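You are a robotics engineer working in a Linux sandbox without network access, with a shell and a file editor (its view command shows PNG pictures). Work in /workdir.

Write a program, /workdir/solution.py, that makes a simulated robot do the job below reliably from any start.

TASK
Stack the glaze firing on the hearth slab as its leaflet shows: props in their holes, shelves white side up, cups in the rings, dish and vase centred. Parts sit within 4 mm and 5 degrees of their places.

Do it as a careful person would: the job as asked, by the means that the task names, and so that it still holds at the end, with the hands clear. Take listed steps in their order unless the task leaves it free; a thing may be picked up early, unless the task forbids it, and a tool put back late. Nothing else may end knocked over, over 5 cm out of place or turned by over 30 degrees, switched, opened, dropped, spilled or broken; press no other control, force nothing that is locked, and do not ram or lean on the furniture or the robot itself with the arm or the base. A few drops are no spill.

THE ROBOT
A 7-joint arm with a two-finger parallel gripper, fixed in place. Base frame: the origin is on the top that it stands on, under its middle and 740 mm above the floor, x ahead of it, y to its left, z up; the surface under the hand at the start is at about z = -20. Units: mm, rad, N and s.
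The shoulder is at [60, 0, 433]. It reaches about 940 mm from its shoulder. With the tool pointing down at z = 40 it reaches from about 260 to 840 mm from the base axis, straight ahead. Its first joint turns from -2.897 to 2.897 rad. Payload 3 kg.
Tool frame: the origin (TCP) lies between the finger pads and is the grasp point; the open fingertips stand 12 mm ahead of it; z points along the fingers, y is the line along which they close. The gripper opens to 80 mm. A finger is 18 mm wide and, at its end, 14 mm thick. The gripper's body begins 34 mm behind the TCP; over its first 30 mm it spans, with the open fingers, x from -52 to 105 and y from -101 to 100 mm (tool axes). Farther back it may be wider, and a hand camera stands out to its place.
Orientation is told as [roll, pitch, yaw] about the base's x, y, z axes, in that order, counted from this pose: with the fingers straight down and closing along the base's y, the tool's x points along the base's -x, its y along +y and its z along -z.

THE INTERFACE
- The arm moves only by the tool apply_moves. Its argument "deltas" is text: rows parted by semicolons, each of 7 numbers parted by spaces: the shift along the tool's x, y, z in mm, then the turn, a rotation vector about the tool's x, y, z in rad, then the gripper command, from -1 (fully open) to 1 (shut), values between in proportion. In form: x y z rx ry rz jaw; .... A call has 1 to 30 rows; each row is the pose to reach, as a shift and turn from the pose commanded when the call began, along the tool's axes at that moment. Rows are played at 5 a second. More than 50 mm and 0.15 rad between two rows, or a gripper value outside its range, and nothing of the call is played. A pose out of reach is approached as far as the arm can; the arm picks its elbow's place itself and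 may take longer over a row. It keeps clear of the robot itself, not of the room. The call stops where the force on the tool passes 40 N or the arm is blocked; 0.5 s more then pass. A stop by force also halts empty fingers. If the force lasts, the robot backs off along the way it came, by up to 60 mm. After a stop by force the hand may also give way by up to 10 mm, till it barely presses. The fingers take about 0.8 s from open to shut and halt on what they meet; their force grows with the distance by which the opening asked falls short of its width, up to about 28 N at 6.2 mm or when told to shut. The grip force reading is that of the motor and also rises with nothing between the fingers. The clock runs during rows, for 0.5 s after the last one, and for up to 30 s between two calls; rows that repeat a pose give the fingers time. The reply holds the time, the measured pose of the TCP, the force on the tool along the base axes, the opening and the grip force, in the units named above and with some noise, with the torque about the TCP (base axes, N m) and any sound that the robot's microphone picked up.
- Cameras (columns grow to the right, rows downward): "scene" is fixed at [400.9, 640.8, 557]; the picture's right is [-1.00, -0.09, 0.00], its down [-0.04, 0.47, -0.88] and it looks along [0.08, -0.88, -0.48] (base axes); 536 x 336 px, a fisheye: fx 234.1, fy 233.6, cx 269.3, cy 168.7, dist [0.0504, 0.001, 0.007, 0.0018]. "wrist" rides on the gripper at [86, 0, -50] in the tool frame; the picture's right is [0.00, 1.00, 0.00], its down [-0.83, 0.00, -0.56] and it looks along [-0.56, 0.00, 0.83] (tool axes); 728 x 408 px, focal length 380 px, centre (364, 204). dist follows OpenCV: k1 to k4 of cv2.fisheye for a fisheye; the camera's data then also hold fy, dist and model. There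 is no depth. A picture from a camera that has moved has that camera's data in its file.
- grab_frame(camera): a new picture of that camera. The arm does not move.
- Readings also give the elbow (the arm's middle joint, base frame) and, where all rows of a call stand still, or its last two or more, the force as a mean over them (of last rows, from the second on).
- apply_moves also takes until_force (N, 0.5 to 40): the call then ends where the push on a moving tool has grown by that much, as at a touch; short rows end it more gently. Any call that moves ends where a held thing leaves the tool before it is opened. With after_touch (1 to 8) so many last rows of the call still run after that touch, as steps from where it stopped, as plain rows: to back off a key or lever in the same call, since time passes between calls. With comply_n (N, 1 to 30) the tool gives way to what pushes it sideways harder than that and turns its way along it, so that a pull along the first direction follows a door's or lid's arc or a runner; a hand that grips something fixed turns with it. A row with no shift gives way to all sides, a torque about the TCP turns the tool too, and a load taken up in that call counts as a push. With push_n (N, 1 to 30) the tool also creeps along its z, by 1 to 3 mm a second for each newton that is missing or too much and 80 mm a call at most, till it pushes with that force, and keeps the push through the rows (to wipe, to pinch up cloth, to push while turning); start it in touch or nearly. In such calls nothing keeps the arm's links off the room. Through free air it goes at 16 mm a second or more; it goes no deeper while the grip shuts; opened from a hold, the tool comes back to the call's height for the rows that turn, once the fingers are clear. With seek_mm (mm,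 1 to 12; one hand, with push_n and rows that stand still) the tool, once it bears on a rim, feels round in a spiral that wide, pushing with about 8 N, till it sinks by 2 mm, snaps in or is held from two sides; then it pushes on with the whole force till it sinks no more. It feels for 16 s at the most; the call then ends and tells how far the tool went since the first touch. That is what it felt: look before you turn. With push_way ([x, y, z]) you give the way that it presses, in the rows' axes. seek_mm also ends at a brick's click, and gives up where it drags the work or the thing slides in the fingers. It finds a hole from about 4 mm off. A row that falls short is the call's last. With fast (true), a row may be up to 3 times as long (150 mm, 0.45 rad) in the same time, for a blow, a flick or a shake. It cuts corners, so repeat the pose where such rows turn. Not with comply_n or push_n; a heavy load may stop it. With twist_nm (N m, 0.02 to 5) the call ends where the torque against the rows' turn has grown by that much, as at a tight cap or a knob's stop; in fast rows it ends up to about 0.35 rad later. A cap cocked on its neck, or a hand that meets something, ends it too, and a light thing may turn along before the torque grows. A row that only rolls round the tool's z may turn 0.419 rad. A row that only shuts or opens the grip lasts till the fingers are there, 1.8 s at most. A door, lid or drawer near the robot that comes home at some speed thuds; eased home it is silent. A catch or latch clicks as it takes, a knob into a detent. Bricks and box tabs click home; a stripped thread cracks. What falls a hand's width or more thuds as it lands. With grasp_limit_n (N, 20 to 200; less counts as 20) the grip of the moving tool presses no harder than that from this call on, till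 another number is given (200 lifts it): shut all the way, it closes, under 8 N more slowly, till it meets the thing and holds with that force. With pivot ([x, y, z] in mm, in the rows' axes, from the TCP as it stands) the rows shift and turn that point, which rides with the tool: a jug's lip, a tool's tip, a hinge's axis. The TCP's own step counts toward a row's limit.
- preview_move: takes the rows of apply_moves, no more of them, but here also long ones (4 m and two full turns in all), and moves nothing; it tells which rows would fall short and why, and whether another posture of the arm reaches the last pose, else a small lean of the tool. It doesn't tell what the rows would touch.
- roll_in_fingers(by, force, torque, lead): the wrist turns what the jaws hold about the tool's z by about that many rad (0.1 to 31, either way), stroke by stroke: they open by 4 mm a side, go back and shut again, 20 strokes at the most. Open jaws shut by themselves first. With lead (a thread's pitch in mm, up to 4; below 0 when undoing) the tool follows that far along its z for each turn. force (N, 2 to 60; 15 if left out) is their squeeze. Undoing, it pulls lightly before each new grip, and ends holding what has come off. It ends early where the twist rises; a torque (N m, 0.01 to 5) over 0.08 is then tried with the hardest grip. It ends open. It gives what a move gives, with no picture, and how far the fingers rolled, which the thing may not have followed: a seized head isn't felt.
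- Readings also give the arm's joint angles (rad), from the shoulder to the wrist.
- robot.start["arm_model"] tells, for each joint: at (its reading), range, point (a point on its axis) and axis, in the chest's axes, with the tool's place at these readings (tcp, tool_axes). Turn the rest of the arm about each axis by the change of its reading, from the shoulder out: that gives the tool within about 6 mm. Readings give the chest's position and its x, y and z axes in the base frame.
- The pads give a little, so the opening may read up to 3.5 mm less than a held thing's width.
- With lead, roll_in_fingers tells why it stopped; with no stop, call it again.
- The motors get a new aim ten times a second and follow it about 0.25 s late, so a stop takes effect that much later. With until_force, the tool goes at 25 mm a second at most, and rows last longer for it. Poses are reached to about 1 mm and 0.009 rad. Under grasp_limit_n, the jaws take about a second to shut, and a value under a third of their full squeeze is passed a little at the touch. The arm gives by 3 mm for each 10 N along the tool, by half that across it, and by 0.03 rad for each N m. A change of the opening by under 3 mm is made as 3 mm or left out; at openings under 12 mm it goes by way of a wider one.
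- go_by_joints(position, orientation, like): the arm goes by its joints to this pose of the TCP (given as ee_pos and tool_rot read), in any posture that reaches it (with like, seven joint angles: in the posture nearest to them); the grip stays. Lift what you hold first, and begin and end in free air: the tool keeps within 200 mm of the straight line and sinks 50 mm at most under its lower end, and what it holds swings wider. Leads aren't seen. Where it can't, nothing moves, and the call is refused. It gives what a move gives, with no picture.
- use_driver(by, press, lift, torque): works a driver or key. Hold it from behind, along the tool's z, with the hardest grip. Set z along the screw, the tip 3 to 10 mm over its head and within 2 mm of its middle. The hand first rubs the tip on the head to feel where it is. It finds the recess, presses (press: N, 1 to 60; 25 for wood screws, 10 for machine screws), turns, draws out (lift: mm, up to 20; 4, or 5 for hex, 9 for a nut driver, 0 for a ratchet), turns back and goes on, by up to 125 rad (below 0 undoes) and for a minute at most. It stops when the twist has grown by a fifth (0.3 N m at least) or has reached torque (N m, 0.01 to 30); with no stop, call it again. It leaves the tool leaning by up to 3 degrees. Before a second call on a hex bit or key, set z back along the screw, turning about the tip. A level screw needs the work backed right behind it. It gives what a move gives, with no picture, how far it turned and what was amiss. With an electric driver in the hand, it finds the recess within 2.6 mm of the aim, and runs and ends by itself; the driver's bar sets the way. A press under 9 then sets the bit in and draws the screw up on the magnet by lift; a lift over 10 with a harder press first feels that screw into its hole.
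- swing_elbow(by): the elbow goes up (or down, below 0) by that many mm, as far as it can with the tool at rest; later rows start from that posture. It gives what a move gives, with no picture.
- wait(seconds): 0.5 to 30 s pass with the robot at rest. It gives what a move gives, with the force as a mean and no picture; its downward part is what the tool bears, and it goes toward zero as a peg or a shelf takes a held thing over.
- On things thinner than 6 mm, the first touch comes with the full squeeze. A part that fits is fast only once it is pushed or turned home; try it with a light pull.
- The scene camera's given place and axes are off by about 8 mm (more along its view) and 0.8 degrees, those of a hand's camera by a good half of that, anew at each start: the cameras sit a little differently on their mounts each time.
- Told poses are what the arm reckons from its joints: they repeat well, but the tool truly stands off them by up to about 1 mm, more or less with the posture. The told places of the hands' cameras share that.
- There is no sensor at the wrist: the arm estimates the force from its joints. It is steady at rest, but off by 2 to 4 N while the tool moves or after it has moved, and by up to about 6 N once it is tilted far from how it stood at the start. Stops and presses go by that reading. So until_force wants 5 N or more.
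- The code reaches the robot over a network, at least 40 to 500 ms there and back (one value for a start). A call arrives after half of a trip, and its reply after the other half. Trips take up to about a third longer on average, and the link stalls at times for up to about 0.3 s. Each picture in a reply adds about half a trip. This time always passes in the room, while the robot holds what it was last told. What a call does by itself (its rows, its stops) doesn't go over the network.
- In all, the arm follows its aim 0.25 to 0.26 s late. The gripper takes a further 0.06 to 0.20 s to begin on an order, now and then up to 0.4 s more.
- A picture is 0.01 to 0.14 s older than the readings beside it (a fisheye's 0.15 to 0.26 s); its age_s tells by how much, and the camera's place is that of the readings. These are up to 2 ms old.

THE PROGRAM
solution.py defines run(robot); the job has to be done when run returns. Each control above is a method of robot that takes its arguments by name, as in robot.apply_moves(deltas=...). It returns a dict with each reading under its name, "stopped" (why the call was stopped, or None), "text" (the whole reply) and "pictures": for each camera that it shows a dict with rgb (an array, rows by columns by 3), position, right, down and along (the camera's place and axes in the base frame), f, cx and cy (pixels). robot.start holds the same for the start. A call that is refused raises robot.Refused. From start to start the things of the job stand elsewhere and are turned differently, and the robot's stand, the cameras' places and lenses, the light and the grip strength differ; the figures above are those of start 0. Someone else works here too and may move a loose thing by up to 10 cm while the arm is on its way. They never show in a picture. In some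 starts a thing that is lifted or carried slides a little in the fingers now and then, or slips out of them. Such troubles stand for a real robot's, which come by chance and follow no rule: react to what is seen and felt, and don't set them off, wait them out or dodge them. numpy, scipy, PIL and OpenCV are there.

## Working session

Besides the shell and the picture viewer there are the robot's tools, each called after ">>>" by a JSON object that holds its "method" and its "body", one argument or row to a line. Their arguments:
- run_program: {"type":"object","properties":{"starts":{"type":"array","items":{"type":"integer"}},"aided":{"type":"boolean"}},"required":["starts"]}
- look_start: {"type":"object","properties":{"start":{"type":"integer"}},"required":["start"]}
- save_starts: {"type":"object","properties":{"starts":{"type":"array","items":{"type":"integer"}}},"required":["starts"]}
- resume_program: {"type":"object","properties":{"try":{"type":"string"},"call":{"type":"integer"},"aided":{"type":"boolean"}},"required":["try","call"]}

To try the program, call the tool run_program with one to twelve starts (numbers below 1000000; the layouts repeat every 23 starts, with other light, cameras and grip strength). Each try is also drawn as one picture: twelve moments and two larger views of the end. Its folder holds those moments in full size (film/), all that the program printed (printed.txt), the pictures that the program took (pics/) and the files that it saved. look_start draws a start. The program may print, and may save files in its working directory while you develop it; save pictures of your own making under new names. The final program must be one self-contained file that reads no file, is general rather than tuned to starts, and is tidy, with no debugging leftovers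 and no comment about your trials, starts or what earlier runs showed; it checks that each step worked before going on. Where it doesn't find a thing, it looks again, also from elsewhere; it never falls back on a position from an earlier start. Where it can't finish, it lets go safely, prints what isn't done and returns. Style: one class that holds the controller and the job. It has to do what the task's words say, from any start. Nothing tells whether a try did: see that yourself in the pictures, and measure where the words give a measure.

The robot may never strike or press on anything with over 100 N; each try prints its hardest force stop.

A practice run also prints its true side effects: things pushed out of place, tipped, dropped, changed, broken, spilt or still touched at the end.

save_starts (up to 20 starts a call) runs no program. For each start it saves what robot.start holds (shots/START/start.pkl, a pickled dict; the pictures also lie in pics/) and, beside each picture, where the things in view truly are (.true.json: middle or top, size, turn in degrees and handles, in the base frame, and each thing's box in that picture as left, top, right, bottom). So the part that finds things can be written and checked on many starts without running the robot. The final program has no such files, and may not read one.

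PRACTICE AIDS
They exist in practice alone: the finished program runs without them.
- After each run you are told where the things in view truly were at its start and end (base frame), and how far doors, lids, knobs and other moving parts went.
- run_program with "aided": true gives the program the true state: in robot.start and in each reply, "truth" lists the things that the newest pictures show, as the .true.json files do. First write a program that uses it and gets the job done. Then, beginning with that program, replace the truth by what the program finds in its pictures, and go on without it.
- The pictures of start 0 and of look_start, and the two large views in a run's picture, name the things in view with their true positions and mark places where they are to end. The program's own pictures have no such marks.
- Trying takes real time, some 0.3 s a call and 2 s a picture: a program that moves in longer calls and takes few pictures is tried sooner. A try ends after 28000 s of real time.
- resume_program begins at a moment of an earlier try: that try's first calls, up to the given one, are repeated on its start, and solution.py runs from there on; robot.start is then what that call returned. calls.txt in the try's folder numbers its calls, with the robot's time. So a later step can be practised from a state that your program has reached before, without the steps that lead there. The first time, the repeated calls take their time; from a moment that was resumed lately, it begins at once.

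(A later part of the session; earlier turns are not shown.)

View /workdir/tmp/m1.png

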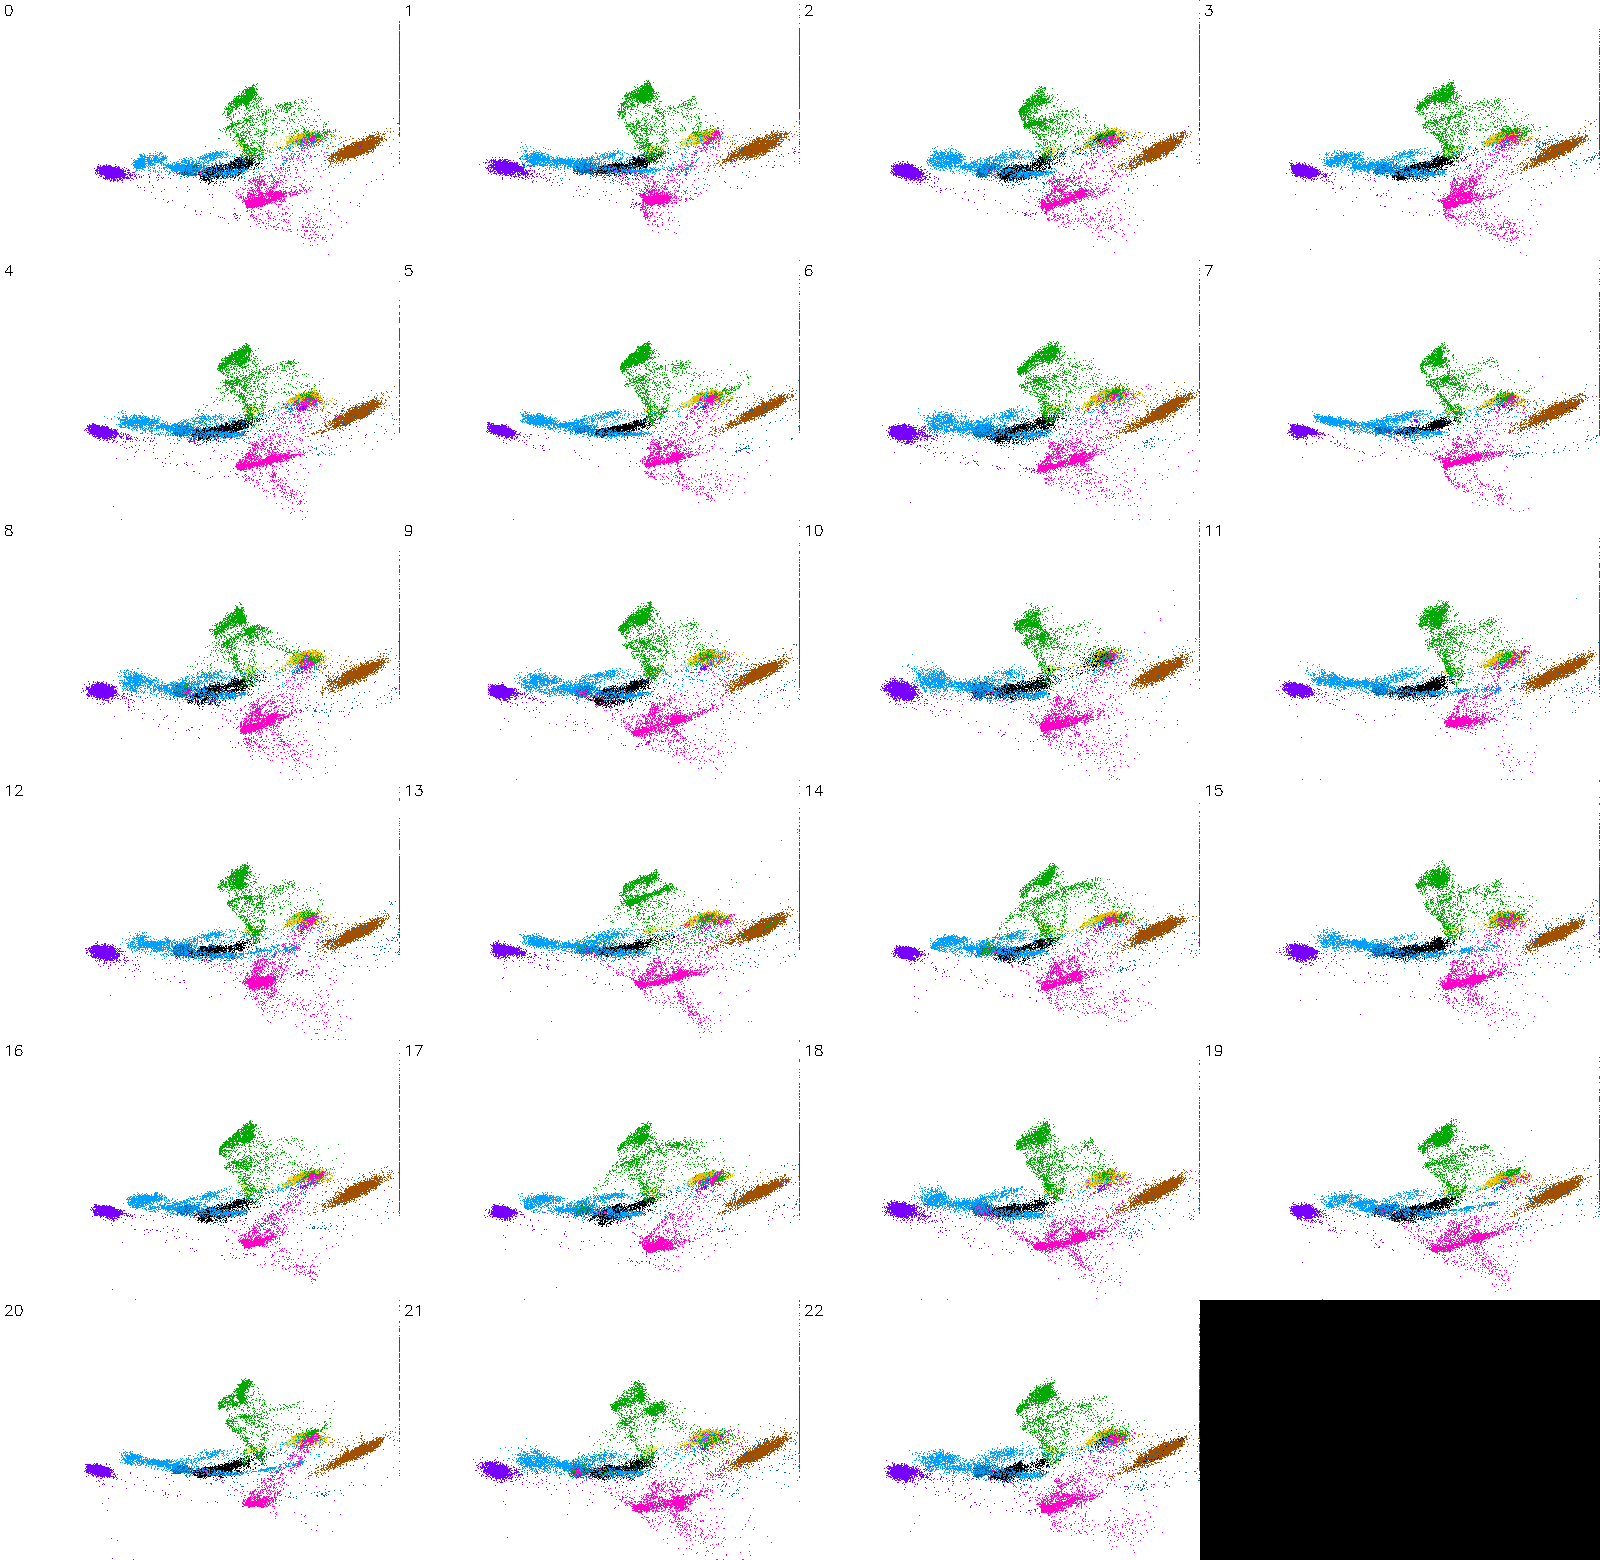

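```bash
cd /workdir; ls; ls src tmp runs; cat mk.sh; wc -l src/*.py; cat src/p0_head.py src/p1_geom.py
```

```text
mk.sh
pics
runs
shots
solution.py
src
start0
tmp
runs:
002_start1
004_start1
005_start1
006_start1
007_start1
008_start1
009_start1
010_start0
011_start0
012_start0
012_start1
012_start10
012_start2
013_start11
013_start12
013_start13
013_start3
013_start4
013_start5
013_start6
013_start7
013_start8
013_start9
014_start14
014_start15
014_start16
014_start17
014_start18
014_start19
014_start20
014_start21
014_start22

src:
p0_head.py
p1_geom.py
p2_vision.py
p3_plan.py
p4_ctrl.py

tmp:
a.txt
b.txt
base.py
cal.py
cal1.pkl
coll.py
cols.pkl
dev1.py
dev1_lib.py
dev_lib.py
dump.py
kin.py
lay.png
lay.py
m1.png
m2.png
mont.py
mounts.pkl
pk.py
r.py
t1.py
t10.py
t11.py
t12.py
t13.py
t14.py
t15.py
t2.py
t3.py
t4.py
t5.py
t6.py
t7.py
t8.py
t9.py
world.py
#!/bin/sh
cd /workdir; cat src/p0_head.py src/p1_geom.py src/p2_vision.py src/p3_plan.py src/p4_ctrl.py "$@" > solution.py; python3 -c "import solution"
   21 src/p0_head.py
  289 src/p1_geom.py
  251 src/p2_vision.py
  234 src/p3_plan.py
  134 src/p4_ctrl.py
  929 total
"""Stacks a glaze firing on the hearth slab, in the order that its leaflet shows.

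The hand camera is calibrated on the slab's rings and holes, and the parts are found by
fitting their outlines to several pictures. Every grasp and set-down is planned against a
model of the arm and the bench, and is looked at again before the job goes on.

Units are mm and rad. A pose is a position and a matrix whose columns are its axes. The
board's frame has x along the board towards the shelf racks and y towards the leaflet.
"""
import functools
import itertools
from types import SimpleNamespace as Record

import cv2
import numpy as np
from scipy import ndimage
from scipy.spatial.transform import Rotation

UP = np.array([0.0, 0.0, 1.0])
DEG = np.pi / 180

# ---------------------------------------------------------------- geometry


def norm(v):
    return np.linalg.norm(v, axis=-1)


def unit(v):
    return v / np.maximum(norm(v), 1e-9)[..., None]


def rot(axis, angle):
    """Rotation matrices about the x, y or z axis (0, 1, 2)."""
    c, s = np.cos(angle), np.sin(angle)
    i, j = (axis + 1) % 3, (axis + 2) % 3
    R = np.zeros(np.shape(angle) + (3, 3))
    R[..., axis, axis] = 1
    R[..., i, i], R[..., j, j], R[..., j, i], R[..., i, j] = c, c, s, -s
    return R


def turn(vector):
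    return Rotation.from_rotvec(vector).as_matrix()


def turn_of(R):
    return Rotation.from_matrix(R).as_rotvec()


def frame_along(axis):
    """Axes whose z is the given direction and whose x is level."""
    z = unit(np.asarray(axis, float))
    x = unit(np.cross(UP, z)) if abs(z[2]) < 0.99999 else np.array([1.0, 0, 0])
    x = unit(x - z * (x @ z))
    return np.column_stack([x, np.cross(z, x), z])


def heading(angle):
    return np.stack([np.cos(angle), np.sin(angle), np.zeros(np.shape(angle))], -1)


def tilt_of(axis):
    return np.arccos(np.clip(axis[..., 2], -1, 1))


def body(kind, pos, R, **more):
    return Record(kind=kind, pos=np.array(pos, float), R=np.array(R, float), **more)


def to_world(frame, points):
    return np.asarray(points, float) @ frame.R.T + frame.pos


def to_local(frame, points):
    return (np.asarray(points, float) - frame.pos) @ frame.R


def carried(frame, thing):
    """A thing given in a frame's axes, in the axes that this frame is given in."""
    return body(thing.kind, to_world(frame, thing.pos), frame.R @ thing.R)


def relative(frame, thing):
    return body(thing.kind, to_local(frame, thing.pos), frame.R.T @ thing.R)


# ---------------------------------------------------------------- the kit and its bench

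TABLE_Z, BOARD_Z, HOLDER_Z, SLAB_Z = -20.0, -8.0, -2.0, 17.0
SLAB_CORNERS = np.array([(100, 105, 0), (-100, 105, 0), (-100, -95, 0), (100, -95, 0)], float)
PEG = 4.0
HOLE_RADIUS, RING_RADIUS, SHELF_FLAT, SHELF_HALF = 7.0, 22.1, 79.6, 5.0
HOLES = 64.0 * heading(np.radians([90, 210, 330]))
RINGS = 46.0 * heading(np.radians([30, 150, 270]))
RACK_X, RACK_YS, RACK_TILT = 285.0, (48.0, 133.0), 80 * DEG


def prop_profile(length):
    return [(0, 0), (3.5, 0), (6, PEG), (13.5, PEG), (13.5, length - PEG), (6, length - PEG),
            (3.5, length), (0, length)]


def centred(profile):
    profile = np.array(profile, float)
    return profile - [0, profile[:, 1].max() / 2]


# The round parts as (radius, height) from the middle of the foot over the rim, about their middle.
PROFILES = {
    "tall": centred(prop_profile(78)),
    "short": centred(prop_profile(53)),
    "cup": centred([(0, 0), (15.5, 0), (21.2, 13.3), (22.4, 39.3), (19, 40), (17.5, 39.3), (17, 30)]),
    "dish": centred([(0, 0), (18.3, 0), (27.0, 12), (28.7, 29.4), (25.5, 30), (24.1, 29.2), (23, 20)]),
    "vase": centred([(0, 0), (18.2, 0), (27.1, 18.5), (26.5, 40.7), (15.3, 65.5), (17.4, 81.3), (14, 82),
                     (12.4, 81.3), (11.5, 72)]),
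}
RIMS = {"tall": (3, 4), "short": (3, 4), "cup": (5,), "dish": (5,), "vase": (7,)}
PROPS = ("tall", "short")
HALF = {kind: profile[:, 1].max() for kind, profile in PROFILES.items()}
COUNTS = {"tall": 3, "short": 3, "cup": 3, "dish": 1, "vase": 1, "shelf": 2}


def radius_at(kind, height):
    """The outer radius of a round part at a height along its axis."""
    profile = PROFILES[kind]
    wall = profile[1:np.argmax(profile[:, 1]) + 1]
    return np.interp(height, wall[:, 1] + 1e-6 * np.arange(len(wall)), wall[:, 0])


def block(frame, low, high, name="furniture"):
    low, high = np.array(low, float), np.array(high, float)
    return body("block", to_world(frame, (low + high) / 2), frame.R, half=(high - low) / 2, name=name)


def furniture(board, slab):
    """The slab and all that stands fixed on and beside the bench, as blocks."""
    leaflet = body("frame", to_world(board, [0, 186, TABLE_Z]), board.R @ rot(0, -30 * DEG))
    return [
        block(board, [-456, -252, -200], [1200, 420, TABLE_Z], "table"),
        block(board, [-400, -160, -60], [400, 160, BOARD_Z], "board"),
        block(board, [165, -150, -60], [375, -30, HOLDER_Z], "holder"),
        block(slab, SLAB_CORNERS[2] - 80 * UP, SLAB_CORNERS[0], "slab"),
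        *[block(board, [RACK_X - 50, y - 33, -60], [RACK_X + 50, y + 6, 22], "rack") for y in RACK_YS],
        block(leaflet, [-435, 0, 0], [435, 30, 308], "leaflet"),
        block(board, [498, -190, -60], [700, 0, 8], "boxes"),
        block(board, [500, 45, -60], [700, 180, 58], "feeder"),
        block(board, [520, 180, -60], [1200, 420, 130], "twine"),
        block(board, [-1500, -300, -200], [-520, 1200, 400], "workbench"),
    ]


def distance(thing, points):
    """The signed distance from points to a block, a shelf or a round part."""
    p = to_local(thing, points)
    if thing.kind == "block":
        d = np.abs(p) - thing.half
        return norm(np.maximum(d, 0)) + np.minimum(d.max(-1), 0)
    x, y, z = np.abs(p[..., 0]), np.abs(p[..., 1]), p[..., 2]
    if thing.kind == "shelf":
        out, over = np.maximum(x, 0.5 * x + 0.866 * y) - SHELF_FLAT, np.abs(z) - SHELF_HALF
    elif thing.kind in PROPS:
        peg = np.hypot(np.maximum(np.hypot(x, y) - 4, 0), np.maximum(np.abs(z) - HALF[thing.kind], 0))
        out, over = np.hypot(x, y) - 13.5, np.abs(z) - HALF[thing.kind] + PEG
        return np.minimum(peg, np.hypot(np.maximum(out, 0), np.maximum(over, 0))
                          + np.minimum(np.maximum(out, over), 0))
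    else:
        out, over = np.hypot(x, y) - radius_at(thing.kind, z), np.abs(z) - HALF[thing.kind]
    return np.hypot(np.maximum(out, 0), np.maximum(over, 0)) + np.minimum(np.maximum(out, over), 0)


def skin(thing):
    """Points that cover a part's surface."""
    if thing.kind == "shelf":
        corners = SHELF_FLAT / 0.866 * heading((30 + 60 * np.arange(7)) * DEG)
        rim = np.concatenate([np.linspace(a, b, 7)[:-1] for a, b in zip(corners, corners[1:])])
        local = np.concatenate([rim + SHELF_HALF * UP, rim - SHELF_HALF * UP, rim[::2] * 0.65, rim[::6] * 0.3])
    else:
        half = HALF[thing.kind] - (PEG if thing.kind in PROPS else 0)
        circle = heading(np.arange(12) * 30 * DEG)
        heights = np.linspace(0.01 - half, half - 0.01, int(half / 8) + 2)
        local = np.concatenate([circle * radius_at(thing.kind, h) + h * UP for h in heights]
                               + [np.outer([-1, 1], UP) * HALF[thing.kind]])
    return to_world(thing, local)


# ---------------------------------------------------------------- the arm

SHOULDER = np.array([60.0, 0.0, 433.0])
UPPER_ARM, FOREARM, WRIST = np.array([[82.5, 0, 316], [-82.5, 0, 384], [-88, 0, 207]])
JOINT_LOW = np.array([-2.0, -1.2, -2.8, 0.16, -2.8, -0.52, -3.58])
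JOINT_HIGH = np.array([2.8, 1.67, 2.8, 2.9, 2.8, 3.05, 2.02])
STRETCHED = 0.56
TOOL_DOWN = np.diag([-1.0, 1.0, -1.0])
CAMERA_AT = np.array([86.0, 0.0, -50.0])
CAMERA_AXES = rot(1, -34.25 * DEG) @ rot(2, 90 * DEG)


def balls(xs, ys, zs, radius):
    return [(x, y, z, radius) for x in xs for y in ys for z in zs]


# Balls (x, y, z, radius) that cover the links, each in its own frame, and the hand in the tool's.
LINK_BALLS = [np.array(link, float) for link in (
    balls([0], [0, 55], [0], 57) + [(-40, 25, -50, 58), (-82, 0, -100, 58), (-82, 0, -190, 60)],
    [(0, -55, 0, 57), (-40, -25, 45, 58), (-82, 0, 100, 58)],
    [(0, 0, -220, 58), (0, 25, -180, 52), (0, 70, -130, 40), (0, 85, -70, 42), (0, 75, 0, 57)],
    [(0, 0, 0, 54), (-45, 0, 0, 52), (-88, 0, -35, 52), (-88, 0, 10, 50)])]
HAND_BALLS = np.array(
    balls([-9, 9], np.linspace(-91, 91, 14), [-44], 10) + balls([-12, 12], np.linspace(-87, 87, 10), [-60], 14)
    + balls([-13, 13], np.linspace(-86, 86, 8), [-79], 16) + balls([0], [55, 75, 94], [-99], 12)
    + [(0, 0, -108, 36), (0, 0, -138, 48)] + balls([-24, 24], [-52, -78], [-123], 23)
    + balls([-40], [-7, 7], [-55, -76], 15) + [(95, 0, -63, 21), (70, 0, -78, 10), (48, 0, -88, 10)], float)
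FINGER_BALLS = np.array([(x, y, z, 3) for x in (-6.5, 0, 6.5) for y, z in (
    (3, 9), (11, 9), (3, -2), (13, 1), (16, -6), (20, -14), (23, -22), (23, -31), (5, -14))], float)


def chain(q):
    """The frames (origin, axes) of the upper arm, forearm, forearm's end, wrist and tool."""
    R3 = rot(2, q[..., 0]) @ rot(1, q[..., 1]) @ rot(2, q[..., 2])
    R4 = R3 @ rot(1, q[..., 3])
    R5 = R4 @ rot(2, q[..., 4])
    R6 = R5 @ rot(1, q[..., 5])
    elbow = SHOULDER + R3 @ UPPER_ARM
    wrist = elbow + R4 @ FOREARM
    return (elbow, R3), (elbow, R4), (wrist, R5), (wrist, R6), (wrist + R6 @ WRIST, R6 @ rot(2, q[..., 6]))


def tool_at(q):
    return body("tool", *chain(q)[-1])


def postures(tool):
    """The arm's postures that give a pose of the tool, one for each of many angles of the last joint."""
    q7 = np.linspace(JOINT_LOW[6], JOINT_HIGH[6], 140)
    R6 = tool.R @ rot(2, -q7)
    span = tool.pos - R6 @ WRIST - SHOULDER
    upper, fore = norm(UPPER_ARM), norm(FOREARM)
    bend = (norm(span) ** 2 - upper ** 2 - fore ** 2) / (2 * upper * fore)
    q4 = np.arccos(np.clip(bend, -1, 1)) + np.arctan2(82.5, 316) + np.arctan2(82.5, 384)
    in4, in6 = rot(1, -q4) @ UPPER_ARM + FOREARM, np.einsum("nji,nj->ni", R6, span)
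    sine = -in6[:, 1] / in4[:, 0]
    ok = (np.abs(bend) < 1) & (np.abs(sine) < 1)
    q7, R6, q4, in4, in6, sine = (a[ok] for a in (q7, R6, q4, in4, in6, sine))
    found = []
    for q5 in (np.arcsin(sine), np.pi - np.arcsin(sine)):
        q6 = np.arctan2(in4[:, 0] * np.cos(q5), in4[:, 2]) - np.arctan2(in6[:, 0], in6[:, 2])
        R3 = R6 @ rot(1, -q6) @ rot(2, -q5) @ rot(1, -q4)
        q1, q3 = np.arctan2(R3[:, 1, 2], R3[:, 0, 2]), np.arctan2(R3[:, 2, 1], -R3[:, 2, 0])
        q2 = tilt_of(R3[:, :, 2])
        found += [np.c_[q1, q2, q3, q4, q5, q6, q7], np.c_[q1 + np.pi, -q2, q3 + np.pi, q4, q5, q6, q7]]
    middle = (JOINT_LOW + JOINT_HIGH) / 2
    q = (np.vstack(found) - middle + np.pi) % (2 * np.pi) - np.pi + middle
    return q[within_limits(q) & (np.abs(q[:, 2]) < 1.9)]


def within_limits(q):
    return ((q > JOINT_LOW) & (q < JOINT_HIGH)).all(-1)


def follow(q, tool):
    """The posture that the least joint motion from q gives for a nearby pose, or None."""
    for _ in range(25):
        (elbow, R3), (_, R4), (wrist, R5), _, (tcp, R) = chain(q)
        miss = np.r_[tool.pos - tcp, 200 * turn_of(tool.R @ R.T)]
        if norm(miss) < 0.05:
            return q if within_limits(q) else None
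        axes = np.array([UP, heading(q[0] + np.pi / 2), R3[:, 2], R3[:, 1], R4[:, 2], R5[:, 1], R[:, 2]])
        pivots = np.array([SHOULDER, SHOULDER, SHOULDER, elbow, wrist, wrist, tcp])
        J = np.hstack([np.cross(axes, tcp - pivots), 200 * axes]).T
        step = J.T @ np.linalg.solve(J @ J.T + 4 * np.eye(6), miss)
        q = q + step * min(1, 0.15 / np.abs(step).max())
    return None


def hand_balls(opening, load=None):
    """The balls of the hand and its fingers, with the surface of a load given in the tool's axes."""
    finger = FINGER_BALLS + [0, opening / 2, 0, 0]
    parts = [HAND_BALLS, finger, finger * [1, -1, 1, 1]]
    if load is not None:
        parts.append(np.pad(skin(load), ((0, 0), (0, 1))))
    return np.vstack(parts)


def gap(pos, R, cover, obstacles):
    """For each of many poses, how far its balls keep from the obstacles (60 mm at the most)."""
    points = pos[..., None, :] + cover[:, :3] @ np.swapaxes(R, -1, -2)
    shape = points.shape[:-2]
    points = points.reshape(-1, len(cover), 3)
    middles = points.mean(1)
    extent = (norm(cover[:, :3] - cover[:, :3].mean(0)) + cover[:, 3]).max()
    least = np.full(len(points), 60.0)
    for thing in obstacles:
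        near = distance(thing, middles) - extent < least
        if near.any():
            least[near] = np.minimum(least[near], (distance(thing, points[near]) - cover[:, 3]).min(1))
    return least.reshape(shape)


def arm_gap(q, obstacles):
    return np.min([gap(o, R, cover, obstacles) for (o, R), cover in zip(chain(q), LINK_BALLS)], 0)




def told_tool(picture):
    """The tool's pose that goes with a hand camera's told place."""
    R = Rotation.from_matrix(np.column_stack([picture["right"], picture["down"], picture["along"]])).as_matrix()
    R = R @ CAMERA_AXES.T
    return body("tool", picture["position"] - R @ CAMERA_AT, R)
```

```bash
cd /workdir; cat src/p2_vision.py
```

```text
# ---------------------------------------------------------------- seeing

STEP, LINE, RIM = 0, 1, 2


def camera_of(view, mount):
    """A picture's camera, with the mount's error: a shift, a turn and a change of focal length."""
    return body("camera", to_world(view.tool, CAMERA_AT + mount[:3]), view.tool.R @ CAMERA_AXES @ turn(mount[3:6]),
                f=view.f + mount[6], centre=view.centre)


def project(camera, points):
    p = to_local(camera, points)
    return np.where(p[..., 2:] > 15, p[..., :2] / np.maximum(p[..., 2:], 15) * camera.f + camera.centre, -1e4)


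def in_frame(camera, pixels, border=2):
    return (np.abs(pixels - camera.centre) < camera.centre - border).all(-1)


def sample(image, pixels):
    pixels = pixels.astype(np.float32)
    return cv2.remap(image, pixels[..., 0], pixels[..., 1], cv2.INTER_LINEAR, borderMode=cv2.BORDER_REPLICATE)


def fingers(view):
    """The fingers as they stood in a picture, as blocks."""
    half = view.width / 2
    return [block(view.tool, [-x, min(a, b), low], [x, max(a, b), high], "finger")
            for x, thick, low, high in ((10, 16, -8, 13), (11, 22, -20, 3), (12, 28, -40, -10))
            for a, b in ((half - 1.5, half + thick), (1.5 - half, -half - thick))]


def prisms(thing):
    """A thing as convex pieces: pairs of parallel faces, given by normals, middles and half gaps."""
    if thing.kind == "block":
        return [(np.eye(3), np.zeros(3), thing.half)]
    if thing.kind == "shelf":
        return [(np.vstack([heading(np.arange(3) * 60 * DEG), UP]), np.zeros(4), np.r_[[SHELF_FLAT] * 3, SHELF_HALF])]
    half = HALF[thing.kind]
    pieces = {"tall": [(4 - half, half - 4, 13.5), (-half, half, 5)], "cup": [(-half, half, 22)],
              "short": [(4 - half, half - 4, 13.5), (-half, half, 5)], "dish": [(-half, half, 28.5)],
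              "vase": [(-half, 12, 27), (12, half, 18)]}[thing.kind]
    normals = np.vstack([heading(np.arange(4) * 45 * DEG), UP])
    return [(normals, np.r_[np.zeros(4), (low + high) / 2], np.r_[[radius] * 4, (high - low) / 2])
            for low, high, radius in pieces]


def first_hit(origin, rays, things, grow=0.0):
    """How many lengths each ray goes before it meets one of the things, and which that is (-1: none)."""
    lengths, which = np.full(rays.shape[:-1], np.inf), np.full(rays.shape[:-1], -1)
    for index, thing in enumerate(things):
        more = grow if thing.kind != "block" or thing.name == "finger" else 0
        for normals, middles, halves in prisms(thing):
            slope = np.moveaxis(rays @ (thing.R @ normals.T), -1, 0) + 1e-9
            shape = (-1,) + (1,) * (rays.ndim - 1)
            centre = (middles - normals @ to_local(thing, origin)).reshape(shape) / slope
            spread = (halves + more).reshape(shape) / np.abs(slope)
            enter, leave = (centre - spread).max(0), (centre + spread).min(0)
            hit = (enter < leave) & (enter > 0) & (enter < lengths)
            lengths[hit], which[hit] = enter[hit], index
    return lengths, which


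def in_sight(view, camera, points, others, grow=1.5):
    rays = points - camera.pos
    lengths, _ = first_hit(camera.pos, rays, others + fingers(view), grow)
    return in_frame(camera, project(camera, points)) & (lengths > 1 - 1.5 / norm(rays))


def circle(centre, radius, count):
    """Points on a level circle and its directions there."""
    angles = np.arange(count) * 2 * np.pi / count
    return centre + radius * heading(angles), heading(angles + np.pi / 2)


def segment(a, b, count):
    return a + np.linspace(0.06, 0.94, count)[:, None] * (b - a), np.tile(unit(b - a), (count, 1))


def slab_marks():
    return ([(*circle(centre, RING_RADIUS, 28), LINE) for centre in RINGS]
            + [(*circle(centre, HOLE_RADIUS, 14), STEP) for centre in HOLES]
            + [(*segment(a, b, 14), STEP) for a, b in zip(SLAB_CORNERS, np.roll(SLAB_CORNERS, 1, 0))])


def shelf_marks(eye):
    marks = []
    for angle in np.arange(6) * 60 * DEG:
        a, b = SHELF_FLAT / 0.866 * heading(angle + np.array([-30, 30]) * DEG)
        faces_eye, next_faces_eye = heading(angle + np.array([0, 60]) * DEG) @ eye > SHELF_FLAT
        for face in (SHELF_HALF * UP, -SHELF_HALF * UP):
            if faces_eye or (eye - face) @ face > 0:
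                marks.append((*segment(a + face, b + face, 12), STEP))
        if faces_eye or next_faces_eye:
            marks.append((*segment(b - 3.5 * UP, b + 3.5 * UP, 4), STEP))
    if abs(eye[2]) > 0.25 * norm(eye):
        marks += [(*circle(hole + np.sign(eye[2]) * SHELF_HALF * UP, HOLE_RADIUS, 12), STEP) for hole in HOLES]
    return marks


@functools.lru_cache(None)
def section(kind):
    """A round part's cross-section, less a thin skin, at four cells a mm."""
    half = np.vstack([PROFILES[kind], [0, PROFILES[kind][-1, 1]]])
    corners = (np.vstack([half, half[::-1] * [-1, 1]]) + 50) * 4
    return cv2.erode(cv2.fillPoly(np.zeros((400, 400), np.uint8), [corners.round().astype(np.int32)], 1), np.ones((3, 3)))


def inside(kind, points):
    cells = np.clip((np.stack([points[..., 2], norm(points[..., :2])]) + 50) * 4 + 0.5, 0, 399).astype(int)
    return section(kind)[cells[0], cells[1]] > 0


def round_marks(kind, eye):
    """The contour of a round part as seen from a point, and its rims."""
    profile, bearing, away = PROFILES[kind], np.arctan2(eye[1], eye[0]), max(np.hypot(*eye[:2]), 1e-3)
    normals = unit(np.diff(profile, axis=0))[:, ::-1] * [1, -1]
    swing = normals[:, 0] * away
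    bias = normals[:, 1] * (eye[2] - profile[:-1, 1]) - normals[:, 0] * profile[:-1, 0]
    marks = []
    for j in np.flatnonzero(np.abs(bias) < np.abs(swing)):
        count = int(norm(profile[j + 1] - profile[j]) / 3.2)
        for angle in bearing + np.array([1, -1]) * np.arccos(-bias[j] / swing[j]):
            marks.append(segment(*(profile[j:j + 2, :1] * heading(angle) + profile[j:j + 2, 1:] * UP), count))
    for j in range(1, len(profile) - 1):
        points, directions = circle(profile[j, 1] * UP, profile[j, 0], int(profile[j, 0] * 2.2))
        front = np.cos(np.arctan2(points[:, 1], points[:, 0]) - bearing)[:, None] * swing[j - 1:j + 1] > -bias[j - 1:j + 1]
        keep = front.any(1) if j in RIMS[kind] else front[:, 0] != front[:, 1]
        marks.append((points[keep], directions[keep]))
    points, directions = (np.vstack(column) for column in zip(*marks))
    steps = unit(eye - points)[:, None] * np.arange(1.5, 80, 1.5)[:, None]
    shown = ~inside(kind, points[:, None] + steps).any(1)
    inner = inside(kind, points[:, None] - steps).any(1)
    return [(points[shown & ~inner], directions[shown & ~inner], STEP), (points[shown & inner], directions[shown & inner], RIM)]


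def outline(thing, camera):
    """The edges that a camera should see of a thing: points and directions in its axes, and their types."""
    eye = to_local(thing, camera.pos)
    marks = {"slab": slab_marks, "shelf": lambda: shelf_marks(eye)}.get(thing.kind, lambda: round_marks(thing.kind, eye))()
    points, directions, types = zip(*marks)
    return np.vstack(points), np.vstack(directions), np.repeat(types, [len(p) for p in points])


def find_edges(view, camera, thing, others, reach):
    """Looks across a thing's expected edges, so many mm to both sides, for the edges in a picture."""
    points, directions, types = outline(thing, camera)
    world = to_world(thing, points)
    seen = in_sight(view, camera, world, others)
    if seen.sum() < 6:
        return None
    points, world, types = points[seen], world[seen], types[seen]
    pixels = project(camera, world)
    along = unit(project(camera, world + 0.1 * directions[seen] @ thing.R.T) - pixels)
    across = along[:, ::-1] * [1, -1]
    scale = camera.f / np.median(to_local(camera, world)[:, 2])
    span = max(reach * scale, 2.0)
    offsets = np.arange(-np.ceil(span) - 2, np.ceil(span) + 2.1, 0.5)
    line = pixels[:, None] + offsets[:, None] * across[:, None]
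    profile = np.mean([sample(view.tone, line + side * along[:, None]) for side in (-1.3, 0, 1.3)], 0)
    step = norm(profile[:, 6:-2] - profile[:, 2:-6])
    grey = profile[..., 0]
    dip = 0.6 * np.minimum(grey[:, :-8], grey[:, 8:]) + 0.2 * (grey[:, :-8] + grey[:, 8:]) - grey[:, 4:-4]
    response = np.where((types == LINE)[:, None], dip, step)
    offsets = offsets[4:-4]
    peaks = (response[:, 1:-1] >= response[:, :-2]) & (response[:, 1:-1] > response[:, 2:])
    merit = peaks * np.sqrt(np.maximum(response[:, 1:-1], 0)) * np.exp(-0.7 * (offsets[1:-1] / span) ** 2)
    best, rows = merit.argmax(1) + 1, np.arange(len(points))
    before, peak, after = (response[rows, best + k] for k in (-1, 0, 1))
    offset = offsets[best] + 0.25 * np.clip((after - before) / np.maximum(2 * peak - before - after, 1e-6), -1, 1)
    return Record(view=view, points=points, across=across, pixels=pixels + offset[:, None] * across, scale=scale,
                  weight=np.clip(peak / view.grain - 2.5, 0, 2.5) / 2.5 * (merit.max(1) > 0), types=types)


def fit(thing, views, mount, others, slack, reaches, axes=np.eye(3), mount_slack=None):
    """Moves a thing, and the camera's mount if it is given slack, till its edges lie on those seen.

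    `slack` tells how far it may shift along and turn about each of `axes`. The result holds the
    thing, the mount, how many edge points were in sight and the share of them that was met.
    """
    slack = np.array(slack if mount_slack is None else [*slack, *mount_slack], float)

    def apply(x):
        x = x * slack
        moved = body(thing.kind, thing.pos + axes @ x[:3], turn(axes @ x[3:6]) @ thing.R)
        return moved, mount if mount_slack is None else mount + x[6:]

    def misses(x, found):
        moved, mounted = apply(x)
        return np.concatenate([((project(camera_of(e.view, mounted), to_world(moved, e.points)) - e.pixels)
                                * e.across).sum(1) for e in found])

    x, met, found = np.zeros(len(slack)), np.zeros(0), []
    for reach in reaches:
        moved, mounted = apply(x)
        found = [find_edges(view, camera_of(view, mounted), moved, others, reach) for view in views]
        found = [edges for edges in found if edges]
        if not found:
            break
        weight = np.concatenate([edges.weight for edges in found])
        scale = np.concatenate([np.full(len(edges.points), edges.scale) for edges in found])
        miss = misses(x, found)
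        J = np.array([misses(x + 1e-3 * e, found) - miss for e in np.eye(len(x))]).T / 1e-3
        change = np.zeros(len(x))
        for soft in (0.6, 0.4, 0.25, 0.2, 0.2):
            width = np.maximum(soft * reach * scale, 0.6)
            w = weight / (1 + ((miss + J @ change) / width) ** 2) ** 2 / (1 + width ** 2)
            change = -np.linalg.solve(J.T @ (J * w[:, None]) + np.eye(len(x)), J.T @ (w * miss) + x)
        x += change
        met = weight * (np.abs(miss + J @ change) < np.maximum(0.6 * scale, 1.0))
    moved, mounted = apply(x)
    return Record(thing=moved, mount=mounted, count=len(met), share=met.mean() if len(met) else 0.0, edges=found,
                  met=met)


def develop(view):
    """Adds a picture's tones (lightness and two colour differences) and the grain of their steps."""
    rgb = np.sqrt(cv2.GaussianBlur(view.rgb.astype(np.float32), (0, 0), 0.6) + 4)
    view.tone = rgb @ np.array([[1 / 3, 1 / 3, 1 / 3], [0.9, 0, -0.9], [-0.45, 0.9, -0.45]], np.float32).T
    view.grain = max(np.percentile(norm(view.tone[::3, 2:] - view.tone[::3, :-2]), 35), 0.03)
    return view


def spot_slab(view, mount):
    """The slab's pose as its rings and holes show in one picture, or None."""
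    camera, pitch = camera_of(view, mount), 2.0
    grey = view.tone[..., 0] ** 2
    dark = np.minimum(1 - grey / cv2.morphologyEx(grey, cv2.MORPH_CLOSE, np.ones((25, 25))), 0.25)
    ticks = np.arange(-300, 301) * pitch
    middle = camera.pos + 200 * camera.R[:, 2]
    plane = np.stack(np.broadcast_arrays(middle[0] + ticks, middle[1] + ticks[:, None], SLAB_Z), -1)
    plan = sample(cv2.GaussianBlur(dark, (0, 0), 1), project(camera, plane)) * in_sight(view, camera, plane, [], 5)
    plan = cv2.GaussianBlur(plan, (0, 0), 0.8) + 0.01 * np.random.default_rng(0).random(plan.shape, np.float32)
    patch = plane[262:339, 262:339] - plane[300, 300]
    best = (0.4, None, None)
    for yaw in np.arange(0, 120, 4) * DEG:
        p = (patch @ rot(2, yaw))[..., None, :]
        marks = (0.6 * np.exp(-((norm(p - RINGS) - RING_RADIUS) / 3.5) ** 2) + (norm(p - HOLES) < 7.5)).sum(-1)
        _, score, _, (column, row) = cv2.minMaxLoc(cv2.matchTemplate(plan, marks.astype(np.float32), cv2.TM_CCOEFF_NORMED))
        best = max(best, (score, plane[row + 38, column + 38], yaw), key=lambda entry: entry[0])
    if best[1] is None:
        return None
    fits = [fit(body("slab", best[1], rot(2, best[2] + third * 120 * DEG)), [view], mount, [],
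                (10, 10, 15, 0.02, 0.02, 0.1), (5, 3, 2, 1.5)) for third in range(3)]
    found = max(fits, key=lambda f: f.met.sum())
    if found.share < 0.5 or found.count < 90:
        return None
    yaw = np.arctan2(found.thing.R[1, 0], found.thing.R[0, 0])
    return body("slab", [*found.thing.pos[:2], SLAB_Z], rot(2, yaw))
```

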